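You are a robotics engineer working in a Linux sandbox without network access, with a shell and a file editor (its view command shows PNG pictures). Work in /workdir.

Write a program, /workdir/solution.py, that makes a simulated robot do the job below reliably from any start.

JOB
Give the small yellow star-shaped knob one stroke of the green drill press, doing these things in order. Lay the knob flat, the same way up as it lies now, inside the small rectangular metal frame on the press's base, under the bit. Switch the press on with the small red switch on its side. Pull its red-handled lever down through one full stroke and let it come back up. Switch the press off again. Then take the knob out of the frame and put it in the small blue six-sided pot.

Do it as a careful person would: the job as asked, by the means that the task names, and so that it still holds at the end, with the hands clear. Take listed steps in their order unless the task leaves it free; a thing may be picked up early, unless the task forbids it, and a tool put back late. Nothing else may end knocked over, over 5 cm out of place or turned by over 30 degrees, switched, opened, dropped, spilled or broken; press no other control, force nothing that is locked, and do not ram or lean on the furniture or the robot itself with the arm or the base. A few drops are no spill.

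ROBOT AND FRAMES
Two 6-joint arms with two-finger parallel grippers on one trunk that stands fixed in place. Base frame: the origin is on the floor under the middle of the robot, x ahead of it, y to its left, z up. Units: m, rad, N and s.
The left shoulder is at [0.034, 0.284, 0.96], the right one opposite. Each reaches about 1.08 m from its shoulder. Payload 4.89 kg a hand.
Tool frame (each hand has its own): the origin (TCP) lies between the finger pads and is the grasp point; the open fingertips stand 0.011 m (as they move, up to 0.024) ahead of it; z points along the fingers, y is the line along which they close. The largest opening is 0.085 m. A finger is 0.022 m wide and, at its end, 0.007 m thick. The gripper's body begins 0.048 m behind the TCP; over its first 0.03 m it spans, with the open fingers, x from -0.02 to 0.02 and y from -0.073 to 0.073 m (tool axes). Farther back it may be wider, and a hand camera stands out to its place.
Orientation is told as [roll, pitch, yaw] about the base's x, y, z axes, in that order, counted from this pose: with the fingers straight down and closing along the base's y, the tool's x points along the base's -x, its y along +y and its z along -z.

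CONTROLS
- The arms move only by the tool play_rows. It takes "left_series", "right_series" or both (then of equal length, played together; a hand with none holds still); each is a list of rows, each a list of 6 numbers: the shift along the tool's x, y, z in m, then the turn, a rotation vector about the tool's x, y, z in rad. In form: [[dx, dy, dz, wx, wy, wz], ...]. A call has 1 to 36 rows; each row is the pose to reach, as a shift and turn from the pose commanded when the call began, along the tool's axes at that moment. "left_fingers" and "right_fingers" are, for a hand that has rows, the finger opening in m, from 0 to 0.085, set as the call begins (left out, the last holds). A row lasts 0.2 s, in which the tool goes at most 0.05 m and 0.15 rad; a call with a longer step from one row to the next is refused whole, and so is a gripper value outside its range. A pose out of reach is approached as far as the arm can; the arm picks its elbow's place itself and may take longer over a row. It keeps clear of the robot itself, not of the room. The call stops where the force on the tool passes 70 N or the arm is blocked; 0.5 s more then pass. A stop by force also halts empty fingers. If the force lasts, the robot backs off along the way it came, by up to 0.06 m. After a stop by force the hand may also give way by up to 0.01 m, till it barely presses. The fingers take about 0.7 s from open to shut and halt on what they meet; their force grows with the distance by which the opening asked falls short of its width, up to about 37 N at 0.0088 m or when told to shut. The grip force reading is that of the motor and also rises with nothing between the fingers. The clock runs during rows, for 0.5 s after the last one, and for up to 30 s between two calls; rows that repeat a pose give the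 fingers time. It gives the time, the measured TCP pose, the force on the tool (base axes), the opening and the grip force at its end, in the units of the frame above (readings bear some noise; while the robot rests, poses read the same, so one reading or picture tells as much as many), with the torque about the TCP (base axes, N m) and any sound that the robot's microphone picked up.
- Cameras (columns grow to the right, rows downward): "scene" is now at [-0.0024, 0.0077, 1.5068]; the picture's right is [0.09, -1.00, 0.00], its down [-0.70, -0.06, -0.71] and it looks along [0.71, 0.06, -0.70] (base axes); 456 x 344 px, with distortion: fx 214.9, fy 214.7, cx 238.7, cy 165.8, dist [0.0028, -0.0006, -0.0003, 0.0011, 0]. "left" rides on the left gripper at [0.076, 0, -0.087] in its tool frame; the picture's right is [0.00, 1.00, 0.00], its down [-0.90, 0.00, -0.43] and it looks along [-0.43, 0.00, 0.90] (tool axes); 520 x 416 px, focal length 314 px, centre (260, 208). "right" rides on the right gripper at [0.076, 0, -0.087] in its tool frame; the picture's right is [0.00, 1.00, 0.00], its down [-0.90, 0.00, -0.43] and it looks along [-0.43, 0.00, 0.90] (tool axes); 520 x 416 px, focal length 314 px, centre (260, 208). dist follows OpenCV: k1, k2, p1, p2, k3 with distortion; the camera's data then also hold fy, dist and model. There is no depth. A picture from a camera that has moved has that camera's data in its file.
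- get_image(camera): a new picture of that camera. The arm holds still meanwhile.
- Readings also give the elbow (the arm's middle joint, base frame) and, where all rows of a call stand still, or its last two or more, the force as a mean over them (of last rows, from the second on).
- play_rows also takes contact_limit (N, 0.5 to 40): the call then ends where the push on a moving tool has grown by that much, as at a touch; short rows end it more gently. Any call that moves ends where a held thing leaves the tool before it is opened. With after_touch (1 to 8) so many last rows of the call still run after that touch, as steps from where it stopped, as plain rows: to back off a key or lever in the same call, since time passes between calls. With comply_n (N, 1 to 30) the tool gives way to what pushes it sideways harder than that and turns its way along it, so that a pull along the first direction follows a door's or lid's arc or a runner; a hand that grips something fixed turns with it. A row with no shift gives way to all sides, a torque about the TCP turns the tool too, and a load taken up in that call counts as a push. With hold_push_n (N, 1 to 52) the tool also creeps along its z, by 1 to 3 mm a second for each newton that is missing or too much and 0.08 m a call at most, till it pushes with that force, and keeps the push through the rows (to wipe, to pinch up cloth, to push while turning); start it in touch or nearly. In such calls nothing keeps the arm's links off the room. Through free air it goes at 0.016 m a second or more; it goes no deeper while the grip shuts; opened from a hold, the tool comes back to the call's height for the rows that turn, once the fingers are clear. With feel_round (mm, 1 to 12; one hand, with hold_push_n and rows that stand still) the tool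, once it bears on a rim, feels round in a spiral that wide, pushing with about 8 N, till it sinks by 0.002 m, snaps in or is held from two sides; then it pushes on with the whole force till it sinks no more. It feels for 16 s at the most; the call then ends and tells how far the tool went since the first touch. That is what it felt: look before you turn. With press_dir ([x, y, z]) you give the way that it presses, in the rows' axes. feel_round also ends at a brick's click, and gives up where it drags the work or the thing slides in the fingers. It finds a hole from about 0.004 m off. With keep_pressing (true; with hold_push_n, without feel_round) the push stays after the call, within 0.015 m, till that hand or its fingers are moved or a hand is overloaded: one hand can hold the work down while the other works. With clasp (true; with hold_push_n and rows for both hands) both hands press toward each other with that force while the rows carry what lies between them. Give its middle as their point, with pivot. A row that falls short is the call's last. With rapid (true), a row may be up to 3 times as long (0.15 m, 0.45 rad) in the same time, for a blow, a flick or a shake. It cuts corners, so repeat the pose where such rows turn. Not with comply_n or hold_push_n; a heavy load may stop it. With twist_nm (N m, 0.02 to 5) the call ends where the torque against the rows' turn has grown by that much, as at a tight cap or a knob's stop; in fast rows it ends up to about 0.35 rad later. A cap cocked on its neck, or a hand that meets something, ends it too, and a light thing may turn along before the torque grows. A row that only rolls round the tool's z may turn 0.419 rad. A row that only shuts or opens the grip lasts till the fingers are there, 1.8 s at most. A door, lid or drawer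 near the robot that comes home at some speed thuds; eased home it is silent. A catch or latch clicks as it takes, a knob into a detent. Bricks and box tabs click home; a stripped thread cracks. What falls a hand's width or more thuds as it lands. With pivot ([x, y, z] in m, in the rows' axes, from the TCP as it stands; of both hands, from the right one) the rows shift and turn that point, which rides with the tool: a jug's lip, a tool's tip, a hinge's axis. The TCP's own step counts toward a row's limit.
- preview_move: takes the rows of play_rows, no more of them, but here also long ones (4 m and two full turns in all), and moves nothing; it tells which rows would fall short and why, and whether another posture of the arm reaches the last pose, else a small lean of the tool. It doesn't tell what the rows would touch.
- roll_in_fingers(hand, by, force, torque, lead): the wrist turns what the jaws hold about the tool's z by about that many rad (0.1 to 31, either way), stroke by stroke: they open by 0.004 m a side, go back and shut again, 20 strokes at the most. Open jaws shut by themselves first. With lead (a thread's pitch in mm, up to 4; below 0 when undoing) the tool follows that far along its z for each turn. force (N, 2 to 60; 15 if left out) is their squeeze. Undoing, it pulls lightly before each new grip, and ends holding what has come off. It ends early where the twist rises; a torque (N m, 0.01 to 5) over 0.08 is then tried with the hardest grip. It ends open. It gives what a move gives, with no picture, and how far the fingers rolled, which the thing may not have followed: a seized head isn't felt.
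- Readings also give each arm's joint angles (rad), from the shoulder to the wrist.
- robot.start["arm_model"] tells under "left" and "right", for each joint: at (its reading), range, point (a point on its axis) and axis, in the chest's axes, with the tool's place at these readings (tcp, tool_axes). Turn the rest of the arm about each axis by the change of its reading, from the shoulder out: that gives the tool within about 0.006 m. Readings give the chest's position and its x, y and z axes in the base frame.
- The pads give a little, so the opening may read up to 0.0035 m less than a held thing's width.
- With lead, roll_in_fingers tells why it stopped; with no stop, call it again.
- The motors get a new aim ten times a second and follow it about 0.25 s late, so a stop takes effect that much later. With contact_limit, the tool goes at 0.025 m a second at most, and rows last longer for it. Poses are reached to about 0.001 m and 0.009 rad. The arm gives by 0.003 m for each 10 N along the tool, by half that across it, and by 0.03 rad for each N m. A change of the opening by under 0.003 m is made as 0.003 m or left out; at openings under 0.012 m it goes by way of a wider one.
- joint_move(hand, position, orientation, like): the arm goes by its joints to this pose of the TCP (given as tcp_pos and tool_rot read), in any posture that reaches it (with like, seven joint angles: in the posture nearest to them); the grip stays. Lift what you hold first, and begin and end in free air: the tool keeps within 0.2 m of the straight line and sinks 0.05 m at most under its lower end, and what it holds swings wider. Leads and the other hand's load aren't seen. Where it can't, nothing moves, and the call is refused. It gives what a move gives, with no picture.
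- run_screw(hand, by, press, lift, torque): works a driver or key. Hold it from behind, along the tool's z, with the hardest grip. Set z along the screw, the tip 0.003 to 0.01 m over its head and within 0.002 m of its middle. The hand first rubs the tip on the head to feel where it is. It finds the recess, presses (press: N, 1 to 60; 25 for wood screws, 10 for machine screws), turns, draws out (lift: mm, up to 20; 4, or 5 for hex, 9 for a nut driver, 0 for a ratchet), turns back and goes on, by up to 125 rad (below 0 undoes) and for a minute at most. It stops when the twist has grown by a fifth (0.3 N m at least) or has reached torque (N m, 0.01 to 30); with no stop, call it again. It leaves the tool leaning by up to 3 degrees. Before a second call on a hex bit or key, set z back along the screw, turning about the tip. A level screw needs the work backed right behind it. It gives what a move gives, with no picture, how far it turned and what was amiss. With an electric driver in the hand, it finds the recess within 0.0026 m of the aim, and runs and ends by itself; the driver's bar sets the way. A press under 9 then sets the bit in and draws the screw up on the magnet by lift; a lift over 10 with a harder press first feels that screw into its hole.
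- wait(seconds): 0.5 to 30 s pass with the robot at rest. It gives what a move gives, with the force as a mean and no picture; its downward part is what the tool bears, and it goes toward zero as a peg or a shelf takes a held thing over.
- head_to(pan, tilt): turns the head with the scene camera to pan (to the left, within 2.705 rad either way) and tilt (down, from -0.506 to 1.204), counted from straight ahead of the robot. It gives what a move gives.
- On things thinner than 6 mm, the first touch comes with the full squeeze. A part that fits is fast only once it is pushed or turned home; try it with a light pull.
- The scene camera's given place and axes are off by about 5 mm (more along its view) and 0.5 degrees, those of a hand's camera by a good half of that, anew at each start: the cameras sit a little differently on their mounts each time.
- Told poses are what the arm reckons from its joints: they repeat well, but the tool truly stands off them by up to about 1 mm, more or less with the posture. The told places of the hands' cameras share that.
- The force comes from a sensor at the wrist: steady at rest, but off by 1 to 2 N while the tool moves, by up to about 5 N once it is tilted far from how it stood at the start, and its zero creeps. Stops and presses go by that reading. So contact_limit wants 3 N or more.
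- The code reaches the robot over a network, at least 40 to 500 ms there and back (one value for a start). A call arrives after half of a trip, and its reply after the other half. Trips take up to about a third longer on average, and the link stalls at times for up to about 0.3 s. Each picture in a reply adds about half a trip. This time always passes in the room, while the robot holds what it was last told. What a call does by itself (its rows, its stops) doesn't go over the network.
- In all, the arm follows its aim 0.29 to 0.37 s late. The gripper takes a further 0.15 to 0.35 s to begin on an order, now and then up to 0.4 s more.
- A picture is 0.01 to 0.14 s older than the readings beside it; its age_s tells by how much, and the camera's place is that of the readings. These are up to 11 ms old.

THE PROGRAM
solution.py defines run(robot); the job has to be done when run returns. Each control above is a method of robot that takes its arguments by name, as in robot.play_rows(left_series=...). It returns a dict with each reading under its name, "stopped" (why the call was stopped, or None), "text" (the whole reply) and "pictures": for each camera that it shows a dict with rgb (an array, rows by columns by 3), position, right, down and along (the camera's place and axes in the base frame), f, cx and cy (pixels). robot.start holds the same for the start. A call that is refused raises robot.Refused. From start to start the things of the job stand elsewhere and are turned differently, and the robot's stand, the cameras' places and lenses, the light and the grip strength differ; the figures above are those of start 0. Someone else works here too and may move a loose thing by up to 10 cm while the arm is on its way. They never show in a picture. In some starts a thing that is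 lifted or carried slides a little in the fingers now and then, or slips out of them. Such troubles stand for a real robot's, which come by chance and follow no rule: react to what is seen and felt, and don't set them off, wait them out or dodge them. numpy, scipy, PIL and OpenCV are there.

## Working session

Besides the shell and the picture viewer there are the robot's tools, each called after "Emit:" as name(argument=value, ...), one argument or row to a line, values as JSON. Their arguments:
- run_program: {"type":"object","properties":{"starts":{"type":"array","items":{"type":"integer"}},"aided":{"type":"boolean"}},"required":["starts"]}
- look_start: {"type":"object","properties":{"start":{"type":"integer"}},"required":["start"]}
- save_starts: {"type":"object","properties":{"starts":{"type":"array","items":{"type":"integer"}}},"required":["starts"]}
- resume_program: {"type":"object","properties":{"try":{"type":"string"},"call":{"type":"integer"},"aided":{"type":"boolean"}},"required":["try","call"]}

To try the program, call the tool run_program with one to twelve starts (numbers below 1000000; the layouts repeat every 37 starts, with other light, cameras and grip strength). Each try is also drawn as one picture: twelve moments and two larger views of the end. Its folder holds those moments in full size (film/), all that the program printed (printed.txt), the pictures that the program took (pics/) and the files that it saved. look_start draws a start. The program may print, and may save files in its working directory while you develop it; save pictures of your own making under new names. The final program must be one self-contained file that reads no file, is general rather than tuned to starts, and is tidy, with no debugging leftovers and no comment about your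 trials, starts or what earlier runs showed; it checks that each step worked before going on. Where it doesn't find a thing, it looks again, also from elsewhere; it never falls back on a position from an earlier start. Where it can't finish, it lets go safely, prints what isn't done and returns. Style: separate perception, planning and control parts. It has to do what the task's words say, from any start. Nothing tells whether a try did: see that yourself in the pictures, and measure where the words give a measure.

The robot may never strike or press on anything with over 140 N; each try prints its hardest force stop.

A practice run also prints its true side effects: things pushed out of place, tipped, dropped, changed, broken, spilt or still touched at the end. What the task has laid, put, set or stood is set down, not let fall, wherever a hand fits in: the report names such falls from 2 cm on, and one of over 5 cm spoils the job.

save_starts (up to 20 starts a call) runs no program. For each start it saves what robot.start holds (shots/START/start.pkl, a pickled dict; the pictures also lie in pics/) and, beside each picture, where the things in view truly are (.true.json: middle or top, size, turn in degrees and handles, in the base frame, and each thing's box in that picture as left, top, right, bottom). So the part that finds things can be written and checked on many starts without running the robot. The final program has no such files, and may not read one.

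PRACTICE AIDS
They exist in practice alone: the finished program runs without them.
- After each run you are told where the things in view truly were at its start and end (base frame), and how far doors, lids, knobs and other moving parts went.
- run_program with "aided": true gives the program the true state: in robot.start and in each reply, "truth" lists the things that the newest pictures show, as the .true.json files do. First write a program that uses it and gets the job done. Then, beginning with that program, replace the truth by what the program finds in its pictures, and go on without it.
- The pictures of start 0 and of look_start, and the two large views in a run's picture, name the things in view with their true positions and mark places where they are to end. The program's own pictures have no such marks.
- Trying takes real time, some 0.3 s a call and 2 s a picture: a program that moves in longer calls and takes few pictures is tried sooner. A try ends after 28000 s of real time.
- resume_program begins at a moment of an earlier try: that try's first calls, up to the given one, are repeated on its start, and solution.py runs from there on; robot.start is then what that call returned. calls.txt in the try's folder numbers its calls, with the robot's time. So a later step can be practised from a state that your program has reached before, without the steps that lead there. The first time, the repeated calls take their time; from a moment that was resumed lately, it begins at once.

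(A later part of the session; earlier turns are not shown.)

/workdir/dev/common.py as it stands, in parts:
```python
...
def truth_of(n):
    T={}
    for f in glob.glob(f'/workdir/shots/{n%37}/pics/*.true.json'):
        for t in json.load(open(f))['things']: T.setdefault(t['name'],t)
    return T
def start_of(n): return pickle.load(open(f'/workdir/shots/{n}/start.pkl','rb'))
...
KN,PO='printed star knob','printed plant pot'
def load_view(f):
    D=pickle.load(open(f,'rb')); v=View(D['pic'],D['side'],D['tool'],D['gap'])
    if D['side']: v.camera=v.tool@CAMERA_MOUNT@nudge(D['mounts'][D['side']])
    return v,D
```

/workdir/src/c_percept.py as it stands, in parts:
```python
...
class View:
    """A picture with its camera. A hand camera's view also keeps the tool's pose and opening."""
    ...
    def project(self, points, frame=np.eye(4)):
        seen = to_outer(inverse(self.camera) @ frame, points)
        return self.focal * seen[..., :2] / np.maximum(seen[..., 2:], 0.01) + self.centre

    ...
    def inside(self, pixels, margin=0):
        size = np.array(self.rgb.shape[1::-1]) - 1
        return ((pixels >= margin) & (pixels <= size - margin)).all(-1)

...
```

```bash
cd /workdir && cat src/h_job.py; cat dev/hooks.py dev/common.py dev/build.py dev/ed.py dev/show.py dev/t_plan.py
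```

```text
# =============================================================================
# The job
# =============================================================================

ATTEMPTS = 6
GOOD_AGREEMENT = 0.68
SEARCH_PLACES = [(-0.08, -0.17), (0.1, -0.18), (-0.11, 0.0), (-0.08, 0.16), (0.1, 0.15), (-0.12, -0.33)]


def find_press(robot):
    """The press's rough pose and the scene view that shows it."""
    view = View(robot.start["pictures"]["scene"])
    for pan, tilt in ((0.0, 0.75), (-0.6, 0.75), (0.6, 0.75), (0.0, 1.0), (None, None)):
        press = PressFinder(view).search()
        if press is not None:
            return press, view
        if pan is not None:
            robot.head_to(pan=pan, tilt=tilt)
            view = View(robot.get_image(camera="scene")["pictures"]["scene"])
    raise Unfinished("the drill press wasn't found")


class Job:
    """The steps of the job. Each one looks, acts and checks, and is tried again after a setback."""

    def __init__(self, robot):
        press, view = find_press(robot)
        self.rig = Rig(robot, press)
        self.places = self.rig.workspace.places
        self.leads = {thing: [seen.pose for seen in find_standing(view, thing, press)] for thing in (Knob, Pot)}
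        self.places.update({thing: leads[0] for thing, leads in self.leads.items() if leads})
        self.switch = None
        self.running = False

    def do(self, step):
        """Run a step till it finds its own result as it should be."""
        for _ in range(ATTEMPTS):
            try:
                if step():
                    return
            except Setback as setback:
                print(f"Setback: {setback}.")
                self.recover()
        raise Unfinished("it didn't work in several attempts")

    def recover(self):
        """Leave both hands empty."""
        for arm in self.rig.arms.values():
            if arm.held is not None and arm.gap < HUB_GAP - 0.005:
                self.note(Knob, self.beneath(arm))
                arm.held = None
            elif arm.held is not None:
                self.set_down(arm)

    # ---- Finding the loose things -------------------------------------------

    def note(self, thing, place):
        self.places[thing] = place

    def beneath(self, arm):
        """Where the knob would lie if it fell straight from the hand."""
        point = to_outer(arm.pose, arm.held[:3, 3])
        return pose((*point[:2], support_under(self.rig.press, point)))

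    def search_places(self, thing):
        """Where to look for a thing: where it last was, where the head's camera sees it, then all over."""
        if thing in self.places:
            yield self.places[thing]
        yield from self.leads.pop(thing, [])[1:]
        for arm in self.rig.arms.values():
            self.rig.park(arm)
        yield from (seen.pose for seen in find_standing(self.rig.scene(), thing, self.rig.press))
        yield from (self.rig.press @ pose((x, y, -PLATE_THICKNESS)) for x, y in SEARCH_PLACES)

    def locate(self, thing, arm):
        """A thing's pose, measured from close above it."""
        self.rig.calibrate(arm)
        for place in self.search_places(thing):
            for _ in range(3):
                try:
                    view = self.rig.look_at(arm, to_outer(place, thing.MIDDLE * Z), 0.17 + thing.HEIGHT, rad(20))
                except Setback:
                    break
                sightings = find_standing(view, thing, self.rig.press)
                debug_seen(self, thing, sightings)
                if not sightings:
                    break
                if sightings[0].agreement > GOOD_AGREEMENT:
                    self.note(thing, sightings[0].pose)
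                    if apart(sightings[0].pose, place) < 0.03:
                        return sightings[0].pose
                place = sightings[0].pose
        raise Unfinished(f"the {thing.NAME} wasn't found standing on the bench")

    def handy_arm(self, plans_for):
        """The arm with the best plans, one whose camera is calibrated by preference, and those plans."""
        return self.rig.choose(plans_for, lambda side: (side not in self.rig.surveyed) + 0.2 * (side == "left"))

    # ---- Handling the knob --------------------------------------------------

    def take(self, arm, plans, knob):
        """Grip the knob by its hub and lift it."""
        hover, hop, grip = self.rig.travel(arm, plans, pick_gap(self.rig.press, knob))
        seen = find_near(self.rig.picture(arm), Knob, self.rig.press, knob)
        debug_seen(self, Knob, [seen])
        if seen.agreement < 0.5 or apart(seen.pose, knob) > 0.006:
            raise Setback("the knob isn't where it was")
        arm.go(hop, grip, pace=SLOW, contact_limit=5)
        if np.linalg.norm(offset(arm.pose, grip)[:3]) < 0.005:
            arm.set_fingers(0.0)
        if abs(arm.gap - HUB_GAP) > 0.003:
            arm.set_fingers(pick_gap(self.rig.press, knob))
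            arm.go(hop, hover)
            raise Setback("the fingers didn't get hold of the knob's hub")
        arm.held = inverse(arm.pose) @ shifted(knob, (arm.pose[:3, 3] - grip[:3, 3]) * Z)
        del self.places[Knob]
        arm.go(hop, hover)

    def carry(self, arm, plans_for):
        """Carry the knob to the start of a plan, and plan anew if it has slid in the fingers on the way."""
        for _ in range(3):
            way = self.rig.travel(arm, plans_for(self.rig.planners[arm.side], arm.held))
            held = knob_in_hand(self.rig.picture(arm), self.rig.press, arm.held)
            debug_held(self, arm)
            if held is arm.held:
                return way
            arm.held = held
        raise Setback("the knob doesn't keep still in the fingers")

    def release(self, arm, gap, *way_out):
        self.note(Knob, self.beneath(arm) @ level_pose(0, 0, 0, heading(arm.pose @ arm.held)))
        arm.set_fingers(gap)
        arm.go(*way_out)

    def set_down(self, arm):
        """Lay the held knob on an open part of the bench."""
        hover, hop, end = self.carry(arm, set_downs)
        arm.go(hop)
        arm.touch(-(HOP_HEIGHT + 0.005) * Z)
        self.release(arm, WIDE_GAP, hop, hover)

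    def move_to_open_bench(self, knob):
        arm, plans = self.handy_arm(lambda planner: picks(planner, knob, rad([0, 15, 30, 42])))
        if arm.side in self.rig.surveyed:
            self.take(arm, plans, knob)
            self.set_down(arm)
        else:
            self.rig.calibrate(arm)

    def seat(self, arm):
        """Lower the held knob into the frame and slide it up to the front wall."""
        hover, hop, landing, seat = self.carry(arm, seatings)
        ahead, left = self.rig.press[:3, 0], self.rig.press[:3, 1]
        for aside in (0, 0.0015, -0.0015, 0.003, -0.003):
            arm.go(shifted(hop, aside * left), shifted(landing, aside * left + (FRAME_WALL + 0.002) * Z),
                   pace=SLOW, contact_limit=6)
            arm.touch(-(FRAME_WALL + 0.006) * Z)
            debug("landed", aside, arm.pose[:3, 3] - landing[:3, 3])
            if arm.pose[2, 3] - landing[2, 3] < FRAME_WALL / 2:
                break
            arm.shift(0.003 * Z)
        else:
            arm.go(hop, hover)
            raise Setback("the knob didn't go into the frame")
        arm.shift(0.0007 * Z)
        arm.touch(((seat[:3, 3] - arm.aim[:3, 3]) @ ahead - 0.005) * ahead)
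        debug("at wall", to_inner(self.rig.press, arm.pose[:3, 3]) - to_inner(self.rig.press, seat[:3, 3]))
        arm.shift(-0.0005 * Z)
        self.release(arm, NARROW_GAP, shifted(arm.aim, HOP_HEIGHT * Z), hover)

    def is_seated(self, arm):
        """Whether the knob is seen flat in the frame, with its hub clear of the bit."""
        view = self.rig.look_at(arm, to_outer(self.places[Knob], Knob.MIDDLE * Z), 0.18, rad(30), rad(60))
        sightings = find_standing(self.rig.survey.anchored(view), Knob, self.rig.press)
        debug_seen(self, Knob, sightings)
        if not sightings or sightings[0].agreement < GOOD_AGREEMENT:
            return False
        self.note(Knob, sightings[0].pose)
        x, y, _ = to_inner(self.rig.press, sightings[0].pose[:3, 3])
        return -0.0145 < x < -0.0098 and abs(y) < 0.004

    # ---- The steps ----------------------------------------------------------

    def lay_knob_in_frame(self):
        guess = self.places.get(Knob, self.rig.press)
        arm, _ = self.handy_arm(lambda planner: picks_for_frame(planner, guess) or picks(planner, guess, rad([0, 30])))
        knob = self.locate(Knob, arm)
        arm, plans = self.handy_arm(lambda planner: picks_for_frame(planner, knob))
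        if cheapest(plans).cost > 4:
            self.move_to_open_bench(knob)
        elif arm.side not in self.rig.surveyed:
            self.rig.calibrate(arm)
        else:
            self.take(arm, plans, knob)
            self.seat(arm)
            return self.is_seated(arm)
        return False

    def switch_on(self):
        return self.slide_switch(SWITCH_TRAVEL)

    def switch_off(self):
        return self.slide_switch(0.0)

    def slide_switch(self, goal):
        """Straddle the slider and push it to one end of its travel."""
        if self.switch is None:
            arm, plans = self.rig.choose(switch_ways)
            way = self.rig.travel(arm, plans, SWITCH_GAP)
            self.switch = arm, way, self.switch_reading(arm)
        arm, way, off_reading = self.switch
        self.rig.travel(arm, [Plan(0.0, way)], SWITCH_GAP)
        travel = np.clip(self.switch_reading(arm) - off_reading, 0, SWITCH_TRAVEL)
        if abs(travel - goal) > 0.002:
            forward = -self.rig.press[:3, 0]
            before, after = (shifted(way[1], (place - SWITCH_TRAVEL / 2) * forward) for place in (travel, goal))
            push = np.sign(goal - travel) * forward
            if arm.go(backed(before, 0.02), before, pace=SLOW, contact_limit=8):
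                self.running = True
                arm.go(shifted(after, 0.002 * push), pace=CAREFUL)
                debug("switch sliding", arm.force @ push, arm.gap)
                arm.touch(0.014 * push, 6, (0.0015, 0.02))
                debug("switch end", (arm.pose[:3, 3] - after[:3, 3]) @ push, arm.force @ push, arm.gap)
                arm.go(after, pace=SLOW)
            arm.go(backed(arm.aim, 0.02), way[0])
            travel = self.switch_reading(arm) - off_reading
        done = abs(travel - goal) < 0.002
        self.running = goal > 0 or not done
        return done

    def switch_reading(self, arm):
        reading = switch_travel(self.rig.picture(arm), self.rig.press)
        debug("switch", reading)
        if reading is None:
            raise Setback("the switch isn't seen")
        return reading

    def pull_lever(self):
        """Cage the handle, pull till the stroke ends and go back up with it."""
        arm, plans = self.rig.choose(lambda planner: [LeverPath.best(planner, flip) for flip in (0, np.pi)])
        path = self.rig.travel(arm, sorted((plan for plan in plans if plan.poses), key=lambda plan: plan.cost), LEVER_GAP)
        if not lever_at_rest(self.rig.picture(arm), self.rig.press):
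            raise Setback("the lever's handle isn't seen")
        if not arm.go(path[1], pace=SLOW, contact_limit=8):
            arm.go(path[0])
            raise Setback("the fingers didn't go round the handle")
        free = rad(54)
        met = not (arm.follow(path.between(0.0, free), STEADY)
                   and arm.follow(path.between(free, path.ANGLES[-1]), CAREFUL, contact_limit=14))
        reached = path.angle_of(arm.pose)
        debug("lever", met, np.degrees(reached), arm.force, arm.gap)
        debug_look(self, arm)
        arm.follow(path.between(reached, 0.0), STEADY)
        arm.go(path[0])
        if not met:
            raise Setback("the hand didn't feel the end of the stroke")
        if reached < LEVER_STROKE - rad(3):
            print("Not done: the stroke ended early, against something solid.")
        if not lever_at_rest(self.rig.picture(arm), self.rig.press):
            raise Unfinished("the lever didn't come back up")
        return True

    def put_knob_in_pot(self):
        def both(planner):
            knob, pot = self.places[Knob], self.places.get(Pot, self.rig.press)
            taking = picks(planner, knob, rad([30, 34, 38, 42, 48]))
            if not taking:
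                return []
            grip = taking[0].poses[-1]
            joints = planner.kinematics.joints_for(grip[None])[0]
            putting = cheapest(pottings(planner, joints, pot, inverse(grip) @ knob)).cost
            return [Plan(plan.cost + putting, plan.poses) for plan in taking]

        arm, _ = self.handy_arm(both)
        pot = self.locate(Pot, arm)
        if knob_in_pot(self.rig.picture(arm), pot):
            return True
        knob = self.locate(Knob, arm)
        self.take(arm, both(self.rig.planners[arm.side]), knob)
        for _ in range(3):
            hover, end = self.carry(arm, lambda planner, held: pottings(planner, arm.joints, self.places[Pot], held))
            seen = find_near(self.rig.picture(arm), Pot, self.rig.press, self.places[Pot])
            debug_seen(self, Pot, [seen])
            if seen.agreement > 0.5 and apart(seen.pose, self.places[Pot]) < 0.004:
                break
            raise Setback("the pot isn't where it was")
        arm.go(end, pace=CAREFUL, contact_limit=3.5)
        debug("in pot", arm.pose[:3, 3] - end[:3, 3])
        debug_look(self, arm)
        if arm.pose[2, 3] - end[2, 3] > 0.012:
            arm.go(hover)
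            raise Setback("the knob didn't go down into the pot")
        arm.shift(0.002 * Z)
        self.release(arm, POT_GAP, hover)
        del self.places[Knob]
        pot = self.locate(Pot, arm)
        return knob_in_pot(self.rig.picture(arm), pot)

    def stand_clear(self):
        for arm in self.rig.arms.values():
            self.rig.park(arm)
        return True


def run(robot):
    debug_start(robot)
    job = Job(robot)
    steps = [("lay the knob in the frame", job.lay_knob_in_frame), ("switch the press on", job.switch_on),
             ("pull the lever", job.pull_lever), ("switch the press off", job.switch_off),
             ("put the knob in the pot", job.put_knob_in_pot), ("move the hands clear", job.stand_clear)]
    for index, (name, step) in enumerate(steps):
        try:
            debug("STEP", name)
            job.do(step)
        except (Unfinished, Setback) as trouble:
            print(f"Stopped, because {trouble}. Not done: " + "; ".join(name for name, _ in steps[index:]) + ".")
            return
    print("The job is done.")


# ---- development hooks ----
import pickle as _pickle, time as _time
np.set_printoptions(precision=4, suppress=True, linewidth=200)
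_D = {"truth": {}, "n": 0, "t": 0.0}
_KN, _PO = "printed star knob", "printed plant pot"


def debug(*a):
    print("[%5.1f]" % _D["t"], *[np.round(x, 4) if isinstance(x, (float, np.floating)) else x for x in a], flush=True)


def _absorb(reply):
    for t in reply.get("truth") or []:
        _D["truth"][t["name"]] = t


def debug_start(robot):
    _absorb(robot.start)
    _D["real"] = _time.time()
    init = View.__init__

    def keep(self, picture, side=None, tool=None, gap=None):
        init(self, picture, side, tool, gap)
        _D["n"] += 1
        _D["last"] = dict(pic=picture, side=side, tool=tool, gap=gap, truth=dict(_D["truth"]))
        if "rig" in _D:
            _D["last"].update(press=_D["rig"].press, mounts=_D["rig"].survey.mounts, held=_D["rig"].arms[side].held if side else None,
                              places={k.NAME: v for k, v in _D["rig"].workspace.places.items()})
        _pickle.dump(_D["last"], open("v%02d_%s.pkl" % (_D["n"], side), "wb"))
        debug("   view", _D["n"], side)
    View.__init__ = keep
    rig_init = Rig.__init__

    class Spy:
        def __init__(self, robot):
            self._r = robot

        def __getattr__(self, name):
            return getattr(self._r, name)

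        def get_image(self, **k):
            r = self._r.get_image(**k)
            _absorb(r)
            return r

    def rig_keep(self, robot, press):
        rig_init(self, Spy(robot), press)
        _D["rig"] = self
    Rig.__init__ = rig_keep


def debug_reply(arm, reply):
    _D["t"] = reply.get("time", 0.0)
    extra = [l[:150] for l in reply.get("text", "").split("\n")
             if not l.startswith(("left", "right", "chest", "head", "time", "truth", "stopped")) and l.strip()]
    if _D["t"] and (arm.stopped or extra):
        debug("   reply", arm.side, (arm.stopped or "")[:110], extra, "gap %.4f" % arm.gap)


def _true_press():
    j = _D["truth"].get("drill press jig")
    return None if j is None else pose(j["top"], turn(Z, rad(j["yaw"] + 90)))


def _true(thing):
    t = _D["truth"].get(_KN if thing is Knob else _PO)
    return None if t is None else (pose([*t["centre"][:2], t["foot_top_z"][0]], turn(Z, rad(t["yaw"] + (0 if thing is Knob else 30)))), t["tilt"])


def debug_survey(rig, arm):
    P = _true_press()
    debug("survey", len(rig.survey.views), "mount", np.round(1000 * rig.survey.mounts[arm.side], 1),
          "press", rig.press[:3, 3], round(np.degrees(heading(rig.press)), 2), "" if P is None else np.round(1000 * offset(P, rig.press)[[0, 1, 2, 5]], 1))


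def debug_seen(job, thing, sightings):
    P = job.rig.press
    for s in sightings[:2]:
        out = ["seen", thing.NAME, "%.2f" % s.agreement, np.round(1000 * to_inner(P, s.pose[:3, 3]), 1), round(np.degrees(wrap(heading(s.pose) - heading(P), thing.PERIOD)), 1)]
        t = _true(thing)
        if t is not None:
            out += ["err", np.round(1000 * (s.pose[:3, 3] - t[0][:3, 3]) @ P[:3, :3], 1), round(np.degrees(wrap(heading(s.pose) - heading(t[0]), thing.PERIOD)), 1), "tilt", t[1]]
        debug(*out)
    if not sightings:
        debug("seen no", thing.NAME)


def debug_held(job, arm):
    t = _true(Knob)
    if t is not None:
        k = arm.pose @ arm.held
        debug("held err", np.round(1000 * (k[:3, 3] - t[0][:3, 3]) @ job.rig.press[:3, :3], 1), round(np.degrees(wrap(heading(k) - heading(t[0]), Knob.PERIOD)), 1), "tilt", t[1], "gap", arm.gap)


def debug_look(job, arm):
    if _D["truth"]:
        job.rig.picture(arm)
        debug("truth", [(k[12:], t["now"]) for k, t in _D["truth"].items() if "now" in t and k.startswith("drill")], _D["truth"].get(_KN), _D["truth"].get(_PO))


def debug_fail(rig, arm, plans, hand):
    pl = rig.planners[arm.side]
    debug("FAIL", arm.side, len(plans), arm.joints, pl.kinematics.joints_for(arm.pose[None], 1.0)[0], pl.clearance(arm.joints[None], hand).T)
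    for p in plans:
        q = pl.kinematics.joints_for(p.poses[0][None])
        debug("     ", p.cost, q[0], pl.clearance(q, hand).T)
import sys,glob
for f in sorted(glob.glob('/workdir/src/[a-z]_*.py'))+['/workdir/dev/hooks.py']:
    exec(compile(open(f).read(),f,'exec'),globals())
import pickle,json
def truth_of(n):
    T={}
    for f in glob.glob(f'/workdir/shots/{n%37}/pics/*.true.json'):
        for t in json.load(open(f))['things']: T.setdefault(t['name'],t)
    return T
def start_of(n): return pickle.load(open(f'/workdir/shots/{n}/start.pkl','rb'))
def true_press(T):
    j=T['drill press jig']; return pose(j['top'],turn(Z,rad(j['yaw']+90)))
def true_thing(T,name):
    t=T[name]; return pose([*t['centre'][:2],t['foot_top_z'][0]],turn(Z,rad(t['yaw'])))
KN,PO='printed star knob','printed plant pot'
def load_view(f):
    D=pickle.load(open(f,'rb')); v=View(D['pic'],D['side'],D['tool'],D['gap'])
    if D['side']: v.camera=v.tool@CAMERA_MOUNT@nudge(D['mounts'][D['side']])
    return v,D
"""build.py [final]: concatenates src into solution.py; the final build drops the development hooks."""
import glob,sys,re
text=''.join(open(f).read() for f in sorted(glob.glob('/workdir/src/[a-z]_*.py')))
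if sys.argv[1:]==['final']:
    text=''.join(l for l in text.splitlines(True) if not re.match(r'\s*debug\w*\(',l))
    assert 'debug' not in text
else: text+=open('/workdir/dev/hooks.py').read()
text=re.sub(r'\n{4,}','\n\n\n',text)
compile(text,'solution.py','exec')
open('/workdir/solution.py','w').write(text); print(text.count('\n'),'lines')
import os
def sub(f,a,b):
    f=os.path.join('/workdir/src',f) if not f.startswith('/') else f
    s=open(f).read(); assert s.count(a)==1,(f,a,s.count(a)); open(f,'w').write(s.replace(a,b))
def cut(f,a,b,new):
    """replace from a up to (not including) b; b None = end"""
    f=os.path.join('/workdir/src',f) if not f.startswith('/') else f
    s=open(f).read(); assert s.count(a)==1,(f,a,s.count(a)); i=s.index(a); j=len(s) if b is None else s.index(b,i+1)
    open(f,'w').write(s[:i]+new+s[j:])
"""show.py run v1 v2 ...: sheet of saved views"""
import sys,glob,pickle,cv2,numpy as np
from vis import sheet
ims=[];run=None
for a in sys.argv[1:]:
    if '_' in a: run=a; continue
    f=glob.glob(f'/workdir/runs/{run}/v{int(a):02d}_*.pkl')[0]
    im=np.ascontiguousarray(pickle.load(open(f,'rb'))['pic']['rgb'][...,::-1]); im=cv2.resize(im,(520,416))
    cv2.putText(im,f'{run} {a}',(5,15),0,0.5,(255,255,0)); ims.append(im)
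sheet(ims,min(3,len(ims)))
from common import *
import time
def setup(n):
    s=start_of(n);T=truth_of(n);P=true_press(T);W=Workspace(P,0.0)
    K=true_thing(T,KN);O=true_thing(T,PO)@level_pose(0,0,0,rad(30)); W.places={Knob:K,Pot:O}
    pl={h:Planner(Kinematics(s,h),W) for h in('left','right')}
    pk={h:parking(pl[h],h)[0] for h in pl}
    q={h:pl[h].kinematics.joints_for(np.array(pk[h].poses))[0] for h in pl}
    for h,o in(('left','right'),('right','left')): pl[h].other=Body(pl[o].kinematics,q[o],hand_spheres(0.085))
    return s,P,W,K,O,pl,pk,q
def azt(P,G):
    z=P[:3,:3].T@G[:3,2]; return '%4d/%2d'%(round(np.degrees(np.arctan2(z[1],z[0]))),round(np.degrees(np.arccos(-z[2]))))
if __name__=='__main__':
  for n in map(int,sys.argv[1:]) if sys.argv[1:] else range(37):
    s,P,W,K,O,pl,pk,q=setup(n); print(n,[pk[h].poses[0][:3,3] for h in pl])
    for h in pl:
        t=time.time(); W.places[Knob]=K; p=cheapest(picks_for_frame(pl[h],K)); out='   %5s pick %5.2f '%(h,p.cost)
        if p.poses is not None:
            held=inverse(p.poses[-1])@K; z=cheapest(seatings(pl[h],held)); out+=azt(P,p.poses[-1])+' seat %.2f '%z.cost+azt(P,z.poses[-1])
        else: out+=' '*25
        t1=time.time(); W.places[Knob]=P@seat_pose(rad(15))
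        w=cheapest(switch_ways(pl[h])); out+=' | sw %5.2f '%w.cost+(azt(P,w.poses[1]) if w.poses else ' '*7)
        t2=time.time()
        l=cheapest([LeverPath.best(pl[h],f) for f in(0,np.pi)]); out+=' | lev %5.2f '%l.cost
        if l.poses: out+='%d '%l.poses.flip+' '.join('%d,%d'%tuple(np.round(np.degrees(x))) for x in l.poses.stances[::2])
        print(out,' t %.1f %.1f %.1f'%(t1-t,t2-t1,time.time()-t2),flush=True)
```

```bash
cd /workdir && ls runs shots | head -80; ls runs/010_start0 runs/010_start35; cat runs/010_start0/printed.txt | cut -c1-260
```

```text
runs:
003_start35
004_start35
005_start35
006_start35
007_start35
008_start35
009_start0
009_start35
010_start0
010_start35

shots:
0
1
10
11
12
13
14
15
16
17
18
19
2
20
21
22
23
24
25
26
27
28
29
3
30
31
32
33
34
35
36
37
38
39
4
5
6
7
8
9
runs/010_start0:
calls.txt
film
film.png
pics
printed.txt
solution.py
v01_None.pkl
v02_right.pkl
v03_right.pkl
v04_right.pkl
v05_right.pkl
v06_right.pkl
v07_right.pkl
v08_right.pkl
v09_right.pkl
v10_left.pkl
v11_left.pkl
v12_left.pkl
v13_right.pkl
v14_right.pkl
v15_right.pkl
v16_left.pkl
v17_left.pkl
v18_right.pkl
v19_right.pkl
v20_right.pkl
v21_right.pkl
v22_right.pkl
v23_right.pkl
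v24_right.pkl
v25_right.pkl
v26_right.pkl

runs/010_start35:
calls.txt
film
film.png
pics
printed.txt
solution.py
v01_None.pkl
v02_right.pkl
v03_right.pkl
v04_right.pkl
v05_right.pkl
v06_right.pkl
v07_right.pkl
v08_right.pkl
v09_right.pkl
v10_left.pkl
v11_left.pkl
v12_left.pkl
v13_left.pkl
v14_left.pkl
v15_left.pkl
[  0.0]    view 1 None
[  0.0] STEP lay the knob in the frame
[ 11.6]    view 2 right
[ 11.6] survey 1 mount [ 0.  -1.8  2.2  1.   0.3  0.2] press [0.6099 0.0713 0.7601] 45.55 [-3.4 -0.4  0.1  9.6]
[ 15.7]    view 3 right
[ 15.7] survey 2 mount [ 1.6  1.   5.2  0.7 -1.   0.2] press [0.6118 0.0749 0.7601] 45.42 [0.5 0.8 0.1 7.3]
[ 19.9]    view 4 right
[ 19.9] survey 3 mount [ 1.2  1.7  5.6  2.7 -0.4  1.2] press [0.6118 0.0746 0.7601] 45.43 [0.2 0.6 0.1 7.5]
[ 24.6]    view 5 right
[ 24.6] survey 4 mount [1.  1.8 5.9 2.7 1.  3. ] press [0.6119 0.0747 0.7601] 45.43 [0.5 0.6 0.1 7.5]
[ 24.6] FAIL right 0 [ 0.351  0.422  1.85   2.613  1.319 -2.133] [ 0.3516  0.4227  1.8506  2.6158  1.3203 -2.1318] [[0.0274 0.0358]]
[ 27.4]    view 6 right
[ 27.4] seen knob 0.95 [   6.7 -192.   -19.9] -4.6 err [2.2 0.2 0.2] 0.9 tilt 0
[ 32.4]    view 7 right
[ 32.4] seen knob 0.96 [   6.6 -192.2  -19.7] -5.0 err [2.2 0.  0.4] 0.4 tilt 0
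[ 44.7]    view 8 right
[ 44.7] in hand 0.9191 [-0.0003 -0.0002 -0.0001 -0.0015  0.0047  0.0005]
[ 44.7] held err [ 1.7 -0.4  0.3] 0.6 tilt 0 gap 0.016
[ 50.5]    reply right stopped in row 5 (right hand): the force on the tool changed by as much as was asked; the commanded pose now l [] gap 0.0160
[ 50.5] landed 0 [-0.0005  0.0001  0.0062]
[ 56.0]    reply right stopped in row 6 (right hand): the force on the tool changed by as much as was asked; the commanded pose now l [] gap 0.0160
[ 56.0] landed 0.0015 [-0.0005  0.0009  0.0062]
[ 62.4]    reply right stopped in row 11 (right hand): the force on the tool changed by as much as was asked; the commanded pose now  [] gap 0.0160
[ 62.4] landed -0.0015 [ 0.0011 -0.001   0.0002]
[ 66.4]    reply right stopped in row 9 (right hand): the force on the tool changed by as much as was asked; the commanded pose now l [] gap 0.0160
[ 66.4] at wall [ 0.0006 -0.0014  0.0016]
[ 75.6]    view 9 right
[ 75.6] seen knob 0.92 [-11.4  -1.    0.6] -10.3 err [ 0.4 -0.5  0.7] 5.1 tilt 0
[ 75.6] STEP switch the press on
[ 91.0]    view 10 left
[ 91.0] switch -0.0005
[ 93.0]    view 11 left
[ 93.0] switch -0.0005
[ 99.5] switch sliding -6.0672 0.0179
[101.4]    reply left stopped in row 6 (left hand): the force on the tool changed by as much as was asked; the commanded pose now li [] gap 0.0175
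[101.4] switch end 0.0053 -4.1681 0.0175
[105.2]    view 12 left
[105.2] switch 0.0126
[105.2] STEP pull the lever
[119.0]    view 13 right
[134.3]    reply right stopped in row 31 (right hand): the force on the tool changed by as much as was asked; the commanded pose now  ['heard: thud, thud'] gap 0.0350
[134.3] lever True 77.5 [ 0.9 -0.8  5.9] 0.035
[134.3]    view 14 right
[134.3] truth [('power switch', 0.014), ('lever', 76.6), ('ram', 0.0535), ('chuck', 83447.8)] {'name': 'printed star knob', 'centre': [0.604, 0.066, 0.772], 'size': [0.04, 0.038, 0.024], 'yaw': 102.0, 'tilt': 0, 'foot_top_z': [0.76, 0.784]} {'name': 'printed p
[142.3]    view 15 right
[142.3] STEP switch the press off
[156.4]    view 16 left
[156.4] switch 0.0129
[162.9] switch sliding -2.6178 0.0179
[165.8]    reply left stopped in row 10 (left hand): the force on the tool changed by as much as was asked; the commanded pose now l [] gap 0.0175
[165.8] switch end 0.0047 -1.8374 0.0175
[169.7]    view 17 left
[169.7] switch -0.0008
[169.7] STEP put the knob in the pot
[190.7]    view 18 right
[190.7] seen pot 0.82 [122.9 165.4 -20.7] 3.0 err [ 1.2  0.7 -0.5] 0.5 tilt 0
[190.7]    view 19 right
[196.6]    view 20 right
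[196.6] seen knob 0.86 [-11.4  -0.1   0.6] -15.9 err [0.4 0.4 0.7] -1.5 tilt 0
[200.9]    view 21 right
[200.9] seen knob 0.81 [-10.4  -0.6   1.2] -21.4 err [ 1.4 -0.1  1.3] -7.0 tilt 0
[215.3]    view 22 right
[215.3] in hand 0.4001 [ 0.0024  0.0001  0.006   0.0037 -0.108  -0.04  ]
[215.3] held err [-0.6  7.9 10.6] 4.5 tilt 31 gap 0.0156
[215.3]    view 23 right
[215.3] seen pot 0.55 [122.5 163.7 -20.7] 2.1 err [ 0.9 -0.9 -0.6] -0.4 tilt 0
[221.9]    reply right stopped in row 24 (right hand): the force on the tool changed by as much as was asked; the commanded pose now  [] gap 0.0156
[221.9] in pot [0.0016 0.0002 0.001 ]
[221.9]    view 24 right
[221.9] truth [('power switch', -0.0), ('lever', -0.0), ('ram', -0.0), ('chuck', 151179.2)] {'name': 'printed star knob', 'centre': [0.586, 0.275, 0.764], 'size': [0.04, 0.038, 0.024], 'yaw': 17.0, 'tilt': 31, 'foot_top_z': [0.74, 0.789]} {'name': 'printed pla
[232.9]    view 25 right
[232.9] seen pot 0.84 [125.  160.4 -20.5] 3.5 err [ 0.5 -0.  -0.4] -0.1 tilt 0
[232.9]    view 26 right
Traceback (most recent call last):
  File "solution.py", line 1729, in run
    job.do(step)
    ~~~~~~^^^^^^
  File "solution.py", line 1454, in do
    if step():
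       ~~~~^^
  File "solution.py", line 1689, in put_knob_in_pot
    arm, _ = self.handy_arm(both)
             ~~~~~~~~~~~~~~^^^^^^
  File "solution.py", line 1512, in handy_arm
    return self.rig.choose(plans_for, lambda side: (side not in self.rig.surveyed) + 0.2 * (side == "left"))
           ~~~~~~~~~~~~~~~^^^^^^^^^^^^^^^^^^^^^^^^^^^^^^^^^^^^^^^^^^^^^^^^^^^^^^^^^^^^^^^^^^^^^^^^^^^^^^^^^^
  File "solution.py", line 1354, in choose
    plans = {side: plans_for(self.planners[side]) for side in SIDES}
                   ~~~~~~~~~^^^^^^^^^^^^^^^^^^^^^
  File "solution.py", line 1680, in both
    knob, pot = self.places[Knob], self.places.get(Pot, self.rig.press)
                ~~~~~~~~~~~^^^^^^
KeyError: <class '<run_path>.Knob'>
```

```bash
cd /workdir/dev && cat vis.py col.py; python show.py 010_start0 7 8 9 20 21 22 23 24 25
```

```text
import json,cv2,numpy as np
from lib0 import *
class Pic:
    def __init__(s,f,frame=None):
        s.im=cv2.imread(f); d=json.load(open(f.replace('.png','.json'))); s.d=d
        s.p=np.array(d['position']); R=np.array([d['right'],d['down'],d['along']]).T
        u,_,v=np.linalg.svd(R); s.R=u@v
        s.f,s.cx,s.cy=d['f'],d['cx'],d['cy']
        if frame is not None:
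            o,yaw=frame; A=rz(yaw); s.p=A.T@(s.p-np.array(o)); s.R=A.T@s.R
    def proj(s,X):
        c=(np.atleast_2d(X)-s.p)@s.R; return np.c_[s.f*c[:,0]/c[:,2]+s.cx,s.f*c[:,1]/c[:,2]+s.cy]
    def ray(s,u,v): return unit(s.R@[(u-s.cx)/s.f,(v-s.cy)/s.f,1])
    def onz(s,u,v,z): d=s.ray(u,v); return s.p+d*(z-s.p[2])/d[2]
    def ony(s,u,v,y): d=s.ray(u,v); return s.p+d*(y-s.p[1])/d[1]
    def crop(s,c,half,out=600,lines=(),gain=1.0,grid=True):
        u,v=s.proj(c)[0] if len(c)==3 else c
        u0,v0=int(u-half),int(v-half); k=out/(2*half)
        M=np.array([[k,0,-k*u0],[0,k,-k*v0]],float)
        im=cv2.warpAffine(s.im,M,(out,out),flags=cv2.INTER_CUBIC); im=np.clip(im*gain,0,255).astype(np.uint8)
        for L in lines:
            q=(s.proj(L)-.5-[u0,v0])*k
            cv2.polylines(im,[np.int32(q*16)],False,(255,0,255),1,cv2.LINE_AA,4)
        if grid:
          st=10 if half<=60 else 20 if half<130 else 50
          for a in range((u0//st+1)*st,u0+2*half,st): x=int((a-u0)*k); cv2.line(im,(x,0),(x,8),(0,255,255)); cv2.putText(im,str(a),(x-10,20),0,0.35,(0,255,255))
          for a in range((v0//st+1)*st,v0+2*half,st): x=int((a-v0)*k); cv2.line(im,(0,x),(8,x),(0,255,255)); cv2.putText(im,str(a),(9,x+4),0,0.35,(0,255,255))
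        return im
def tri(obs):
    A=np.zeros((3,3));b=np.zeros(3)
    for p,u,v in obs:
        d=p.ray(u,v);M=np.eye(3)-np.outer(d,d);A+=M;b+=M@p.p
    return np.linalg.solve(A,b)
def box(lo,hi):
    x0,y0,z0=lo;x1,y1,z1=hi
    L=[np.array([[x0,y0,z],[x1,y0,z],[x1,y1,z],[x0,y1,z],[x0,y0,z]]) for z in (z0,z1)]
    return L+[np.array([[x,y,z0],[x,y,z1]]) for x in(x0,x1) for y in (y0,y1)]
def circ(c,r,n=48,ax=(0,0,1)):
    ax=unit(ax);a=unit(np.cross(ax,[1,0.1,0.01]));b=np.cross(ax,a);t=np.linspace(0,2*np.pi,n)[:,None]
    return np.array(c)+r*(np.cos(t)*a+np.sin(t)*b)
def cyl(a,b,r):
    a=np.array(a,float);b=np.array(b,float);return [circ(a,r,ax=b-a),circ(b,r,ax=b-a)]
def sheet(ims,cols,f='/workdir/dev/m.png'):
    ims=list(ims)
    while len(ims)%cols: ims.append(ims[0]*0)
    cv2.imwrite(f,np.vstack([np.hstack(ims[i:i+cols]) for i in range(0,len(ims),cols)]))
class PP(Pic):
    def __init__(s,f,frame=None):
        s.D=pickle.load(open(f,'rb')) if isinstance(f,str) else f; d=s.D['pic']; s.im=np.ascontiguousarray(d['rgb'][...,::-1]); s.d=d
        s.p=np.array(d['position']); R=np.array([d['right'],d['down'],d['along']]).T
        u,_,v=np.linalg.svd(R); s.R=u@v
        s.f,s.cx,s.cy=d['f'],d['cx'],d['cy']
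        if frame is not None:
            s.p=frame[:3,:3].T@(s.p-frame[:3,3]); s.R=frame[:3,:3].T@s.R
def rect(p,o,ex,ey,xr,yr,res=0.0003,gamma=0.6,lines=(),st=0.02):
    xs=np.arange(xr[0],xr[1],res);ys=np.arange(yr[1],yr[0],-res)
    Xg=np.array(o)+xs[None,:,None]*np.array(ex)+ys[:,None,None]*np.array(ey)
    uv=(p.proj(Xg.reshape(-1,3))-0.5).reshape(len(ys),len(xs),2).astype(np.float32)
    im=cv2.remap(p.im,uv[...,0],uv[...,1],cv2.INTER_CUBIC); im=(255*(im/255.)**gamma).astype(np.uint8)
    for a in np.arange(np.ceil(xr[0]/st)*st,xr[1],st):
        x=int((a-xr[0])/res); im[::6,x]=(0,255,255); cv2.putText(im,'%d'%round(a*1000),(x-8,12),0,.35,(0,255,255))
    for a in np.arange(np.ceil(yr[0]/st)*st,yr[1]-1e-6,st):
        y=min(int((yr[1]-a)/res),len(ys)-1); im[y,::6]=(0,255,255); cv2.putText(im,'%d'%round(a*1000),(0,y),0,.35,(0,255,255))
    for c in lines: cv2.circle(im,(int((c[0]-xr[0])/res),int((yr[1]-c[1])/res)),int(c[2]/res),(255,0,255))
    return im
from common import *
ims=[]
for n in range(40):
    s=start_of(n);T=truth_of(n);P=true_press(T);p=s['pictures']['scene']
    if n==0: print({k:v for k,v in p.items() if k!='rgb'})
    R=np.array([p['right'],p['down'],p['along']]).T
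    def proj(X_): c=(X_-np.array(p['position']))@R; return p['f']*c[:2]/c[2]+[p['cx']-.5,p['cy']-.5]
    def col(X_): u,v=np.round(proj(X_)).astype(int); return p['rgb'][v,u]
    print(n,round(p['f']),np.round(p['dist'],3),np.round(s['head pan, tilt'],2),'plate',col(to_outer(P,(-0.03,0.05,0))),'hood',col(to_outer(P,(0.05,0,0.345))),'handle',col(to_outer(P,to_outer(lever_frame(0),(0,0,0.18)))),'knob',col(np.array(T[KN]['centre'])),'pot',col(np.array(T[PO]['centre'])-[0.01,0,0.01]),'bench',col(to_outer(P,(-0.15,-0.1,-0.02))), np.round(s['left_tcp_pos'],2),np.round(s['right_tcp_pos'],2))
    u,v=proj(to_outer(P,(0,0,0.12)))
    ims.append(cv2.resize(cv2.getRectSubPix(np.ascontiguousarray(p['rgb'][...,::-1]),(150,150),(u,v)),(225,225),interpolation=cv2.INTER_CUBIC))
import vis; vis.sheet(ims,8)
```

View /workdir/dev/m.png

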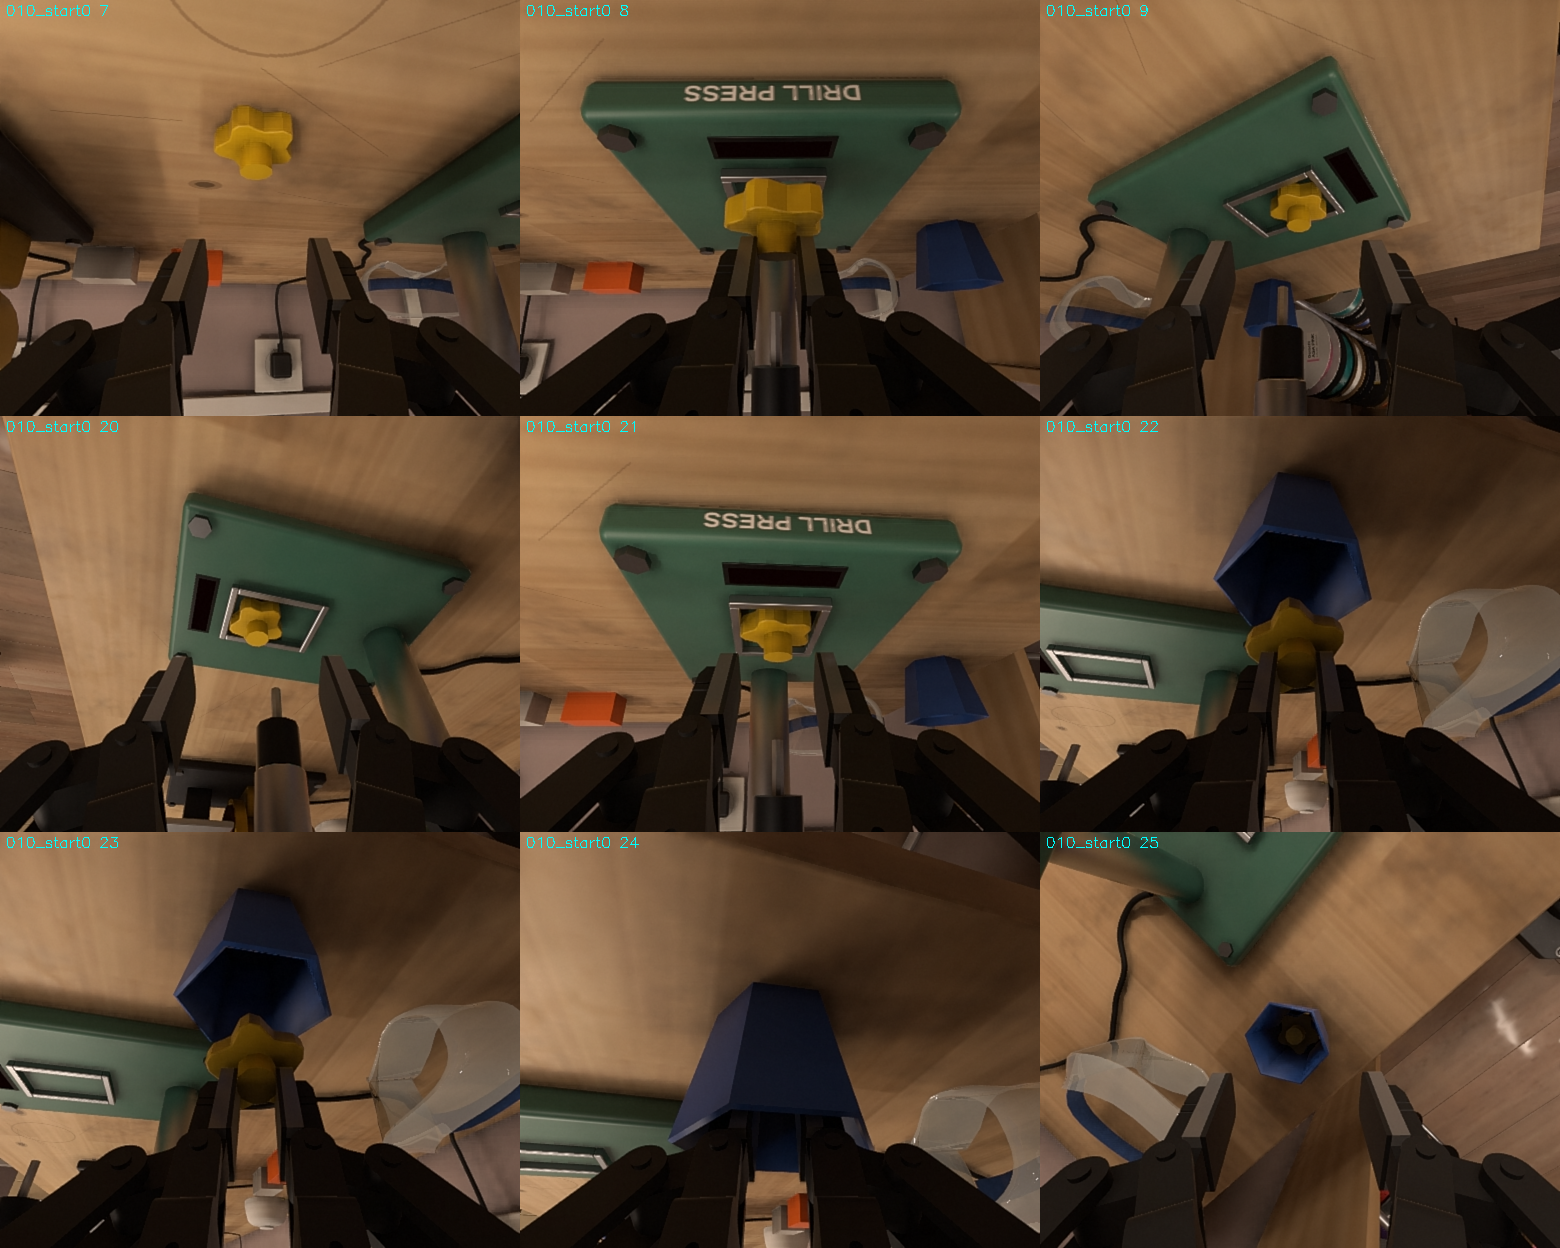

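```bash
cd /workdir/dev && cat > t_col.py <<'EOF'
from common import *
def col(v,u,w):
    return np.round(np.median(v.rgb[w-1:w+2,u-1:u+2].reshape(-1,3),0))
v,D=load_view('/workdir/runs/010_start0/v22_right.pkl')
for name,(u,w) in dict(star=(255,205),star2=(290,215),hub=(255,245),wood=(380,60),wood2=(100,80),orange=(275,340),finger=(230,280),finger2=(150,360)).items(): print(name,col(v,u,w))
v,D=load_view('/workdir/runs/010_start0/v07_right.pkl')
for name,(u,w) in dict(star=(255,120),star2=(235,140),hub=(255,168),wood=(380,60),orange=(214,265),yellowmachine=(10,260),y2=(6,320)).items(): print(name,col(v,u,w))
v,D=load_view('/workdir/runs/010_start0/v21_right.pkl')
for name,(u,w) in dict(star=(255,200),hub=(257,235),orange=(70,292),orange2=(80,305)).items(): print(name,col(v,u,w))
for f in sorted(glob.glob('/workdir/runs/010_start35/v0[6-9]*'))+sorted(glob.glob('/workdir/runs/009_start*/v0[6-9]*')):
    v,D=load_view(f); t=D['truth'][KN]; p=v.project(np.array(t['centre'])); print(f[-26:],col(v,*np.int32(p)) if v.inside(p,3) else None)
for n in range(40):
    s=start_of(n);T=truth_of(n)
    out=[]
    for cam in ('scene','left','right'):
        v=View(s['pictures'][cam]); p=v.project(np.array(T[KN]['centre']))
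        if v.inside(p,8):
            u,w=np.int32(np.round(p)); patch=v.rgb[w-6:w+7,u-6:u+7].reshape(-1,3); k=np.argsort(patch[:,2]/(patch[:,1]+1))[:5]; c=patch[k].mean(0)
            out.append('%s %s g/r %.2f b/g %.2f'%(cam[0],np.round(c),c[1]/c[0],c[2]/c[1]))
    print(n,' | '.join(out))
EOF
python t_col.py
```

```text
star [75. 51.  4.]
star2 [59. 38.  3.]
hub [50. 33.  3.]
wood [54. 35. 19.]
wood2 [159. 122.  86.]
orange [158.  59.  16.]
finger [14.  7.  4.]
finger2 [5. 4. 3.]
star [139.  94.  12.]
star2 [176. 126.  15.]
hub [177. 130.  20.]
wood [152. 114.  76.]
orange [156.  58.  15.]
yellowmachine [65. 39.  9.]
y2 [81. 52. 19.]
star [92. 64.  5.]
hub [125.  85.   6.]
orange [167.  64.  20.]
orange2 [188.  83.  44.]
/010_start35/v06_right.pkl [152. 122.  21.]
/010_start35/v07_right.pkl [81. 62.  6.]
/010_start35/v08_right.pkl [38. 26.  3.]
/010_start35/v09_right.pkl [96. 74.  8.]
/009_start35/v06_right.pkl [124.  94.   6.]
/009_start35/v07_right.pkl [84. 65.  7.]
/009_start35/v08_right.pkl [83. 65. 15.]
/009_start35/v09_right.pkl [82. 66. 15.]
0 s [109.  72.   1.] g/r 0.66 b/g 0.01 | l [128.  97.  29.] g/r 0.76 b/g 0.29 | r [99. 63.  0.] g/r 0.64 b/g 0.00
1 s [124.  94.  16.] g/r 0.76 b/g 0.17 | l [102.  75.   0.] g/r 0.74 b/g 0.00 | r [131.  99.   3.] g/r 0.75 b/g 0.03
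2 s [120.  88.   4.] g/r 0.73 b/g 0.04 | l [46. 34.  4.] g/r 0.74 b/g 0.11 | r [117.  90.   1.] g/r 0.77 b/g 0.01
3 s [118.  86.   3.] g/r 0.73 b/g 0.04 | l [92. 68.  0.] g/r 0.74 b/g 0.00 | r [84. 49.  0.] g/r 0.58 b/g 0.00
4 s [120.  93.   3.] g/r 0.77 b/g 0.03 | l [114.  84.   1.] g/r 0.74 b/g 0.01 | r [131.  99.   9.] g/r 0.75 b/g 0.09
5 s [114.  75.   0.] g/r 0.65 b/g 0.00 | l [33. 29. 23.] g/r 0.86 b/g 0.79 | r [117.  79.   0.] g/r 0.68 b/g 0.00
6 s [78. 51.  0.] g/r 0.65 b/g 0.00 | l [27. 20.  1.] g/r 0.73 b/g 0.04 | r [95. 65.  0.] g/r 0.68 b/g 0.00
7 s [130.  93.   8.] g/r 0.72 b/g 0.09 | l [88. 63.  1.] g/r 0.71 b/g 0.01 | r [73. 47.  0.] g/r 0.64 b/g 0.00
8 s [76. 51.  0.] g/r 0.68 b/g 0.00 | l [82. 51.  0.] g/r 0.62 b/g 0.00 | r [99. 75.  0.] g/r 0.76 b/g 0.01
9 s [125.  89.   4.] g/r 0.71 b/g 0.05 | l [108.  75.   0.] g/r 0.69 b/g 0.00 | r [147. 107.   4.] g/r 0.73 b/g 0.04
10 s [121.  86.   7.] g/r 0.72 b/g 0.08 | l [25. 14.  0.] g/r 0.55 b/g 0.00 | r [82. 57.  0.] g/r 0.69 b/g 0.00
11 s [110.  77.   0.] g/r 0.70 b/g 0.00 | l [96. 72. 17.] g/r 0.75 b/g 0.23 | r [100.  71.   0.] g/r 0.72 b/g 0.00
12 s [82. 53.  0.] g/r 0.64 b/g 0.00 | l [94. 60.  0.] g/r 0.64 b/g 0.00 | r [69. 44.  0.] g/r 0.63 b/g 0.00
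13 s [75. 53.  3.] g/r 0.71 b/g 0.06 | l [26. 23. 18.] g/r 0.90 b/g 0.77 | r [96. 67.  0.] g/r 0.71 b/g 0.00
14 s [106.  80.  13.] g/r 0.76 b/g 0.16 | l [13. 12. 11.] g/r 0.88 b/g 0.91 | r [64. 46.  0.] g/r 0.72 b/g 0.00
15 s [113.  83.   2.] g/r 0.74 b/g 0.02 | l [29. 24. 17.] g/r 0.81 b/g 0.74 | r [107.  73.   0.] g/r 0.68 b/g 0.00
16 s [119.  83.   3.] g/r 0.69 b/g 0.04 | l [33. 49. 35.] g/r 1.46 b/g 0.73 | r [131.  96.   2.] g/r 0.74 b/g 0.02
17 s [99. 71.  3.] g/r 0.71 b/g 0.04 | l [23. 30. 23.] g/r 1.29 b/g 0.77 | r [80. 56.  0.] g/r 0.71 b/g 0.00
18 s [90. 66.  3.] g/r 0.73 b/g 0.05 | l [95. 66.  0.] g/r 0.70 b/g 0.00 | r [113.  81.   2.] g/r 0.72 b/g 0.02
19 s [34. 22.  3.] g/r 0.65 b/g 0.15 | l [77. 56.  7.] g/r 0.72 b/g 0.12 | r [78. 52.  0.] g/r 0.66 b/g 0.00
20 s [100.  73.   4.] g/r 0.73 b/g 0.05 | l [14. 14.  7.] g/r 1.01 b/g 0.51 | r [113.  81.   0.] g/r 0.72 b/g 0.00
21 s [128.  97.  11.] g/r 0.76 b/g 0.11 | l [19. 16. 11.] g/r 0.85 b/g 0.68 | r [123.  88.   0.] g/r 0.71 b/g 0.00
22 s [75. 53.  0.] g/r 0.70 b/g 0.00 | l [63. 41.  0.] g/r 0.66 b/g 0.00 | r [97. 72.  2.] g/r 0.75 b/g 0.02
23 s [102.  61.   0.] g/r 0.60 b/g 0.00 | l [72. 51.  0.] g/r 0.71 b/g 0.00 | r [106.  73.   0.] g/r 0.69 b/g 0.00
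24 s [104.  75.   8.] g/r 0.72 b/g 0.10 | l [90. 67. 43.] g/r 0.74 b/g 0.65 | r [79. 52.  0.] g/r 0.66 b/g 0.00
25 s [70. 46.  2.] g/r 0.66 b/g 0.05 | l [82. 51.  0.] g/r 0.61 b/g 0.00 | r [113.  74.   0.] g/r 0.66 b/g 0.00
26 s [82. 59.  0.] g/r 0.72 b/g 0.00 | l [71. 51.  0.] g/r 0.72 b/g 0.00 | r [79. 56.  0.] g/r 0.70 b/g 0.00
27 s [100.  68.   4.] g/r 0.68 b/g 0.06 | r [108.  78.   0.] g/r 0.72 b/g 0.00
28 s [108.  82.   6.] g/r 0.76 b/g 0.07 | l [109.  80.   0.] g/r 0.73 b/g 0.00 | r [107.  76.   0.] g/r 0.70 b/g 0.00
29 s [59. 40.  1.] g/r 0.68 b/g 0.03 | l [20. 17. 10.] g/r 0.85 b/g 0.62 | r [63. 40.  0.] g/r 0.63 b/g 0.00
30 s [94. 65.  0.] g/r 0.69 b/g 0.01 | l [18. 15. 10.] g/r 0.81 b/g 0.68 | r [85. 59.  0.] g/r 0.69 b/g 0.00
31 s [74. 55.  7.] g/r 0.75 b/g 0.13 | l [44. 28.  0.] g/r 0.65 b/g 0.00 | r [71. 52.  0.] g/r 0.72 b/g 0.00
32 s [141. 104.  14.] g/r 0.74 b/g 0.14 | l [69. 44.  0.] g/r 0.65 b/g 0.00 | r [74. 52.  0.] g/r 0.70 b/g 0.00
33 s [126.  93.  12.] g/r 0.74 b/g 0.13 | l [63. 48. 15.] g/r 0.77 b/g 0.32 | r [78. 52.  0.] g/r 0.67 b/g 0.00
34 s [80. 57.  8.] g/r 0.72 b/g 0.14 | r [58. 40.  0.] g/r 0.68 b/g 0.00
35 s [139. 102.  16.] g/r 0.74 b/g 0.16 | l [44. 37. 25.] g/r 0.85 b/g 0.66 | r [111.  85.   2.] g/r 0.76 b/g 0.02
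36 s [120.  90.  12.] g/r 0.75 b/g 0.14 | l [89. 64.  0.] g/r 0.73 b/g 0.01 | r [93. 62.  0.] g/r 0.67 b/g 0.00
37 s [88. 67.  0.] g/r 0.76 b/g 0.00 | l [30. 26. 21.] g/r 0.87 b/g 0.81 | r [84. 58.  0.] g/r 0.69 b/g 0.00
38 s [120.  86.   4.] g/r 0.72 b/g 0.04 | l [88. 60.  0.] g/r 0.68 b/g 0.00 | r [133.  94.   0.] g/r 0.71 b/g 0.00
39 s [114.  84.  14.] g/r 0.74 b/g 0.16 | l [97. 72.  0.] g/r 0.74 b/g 0.00 | r [79. 50.  0.] g/r 0.64 b/g 0.00
```

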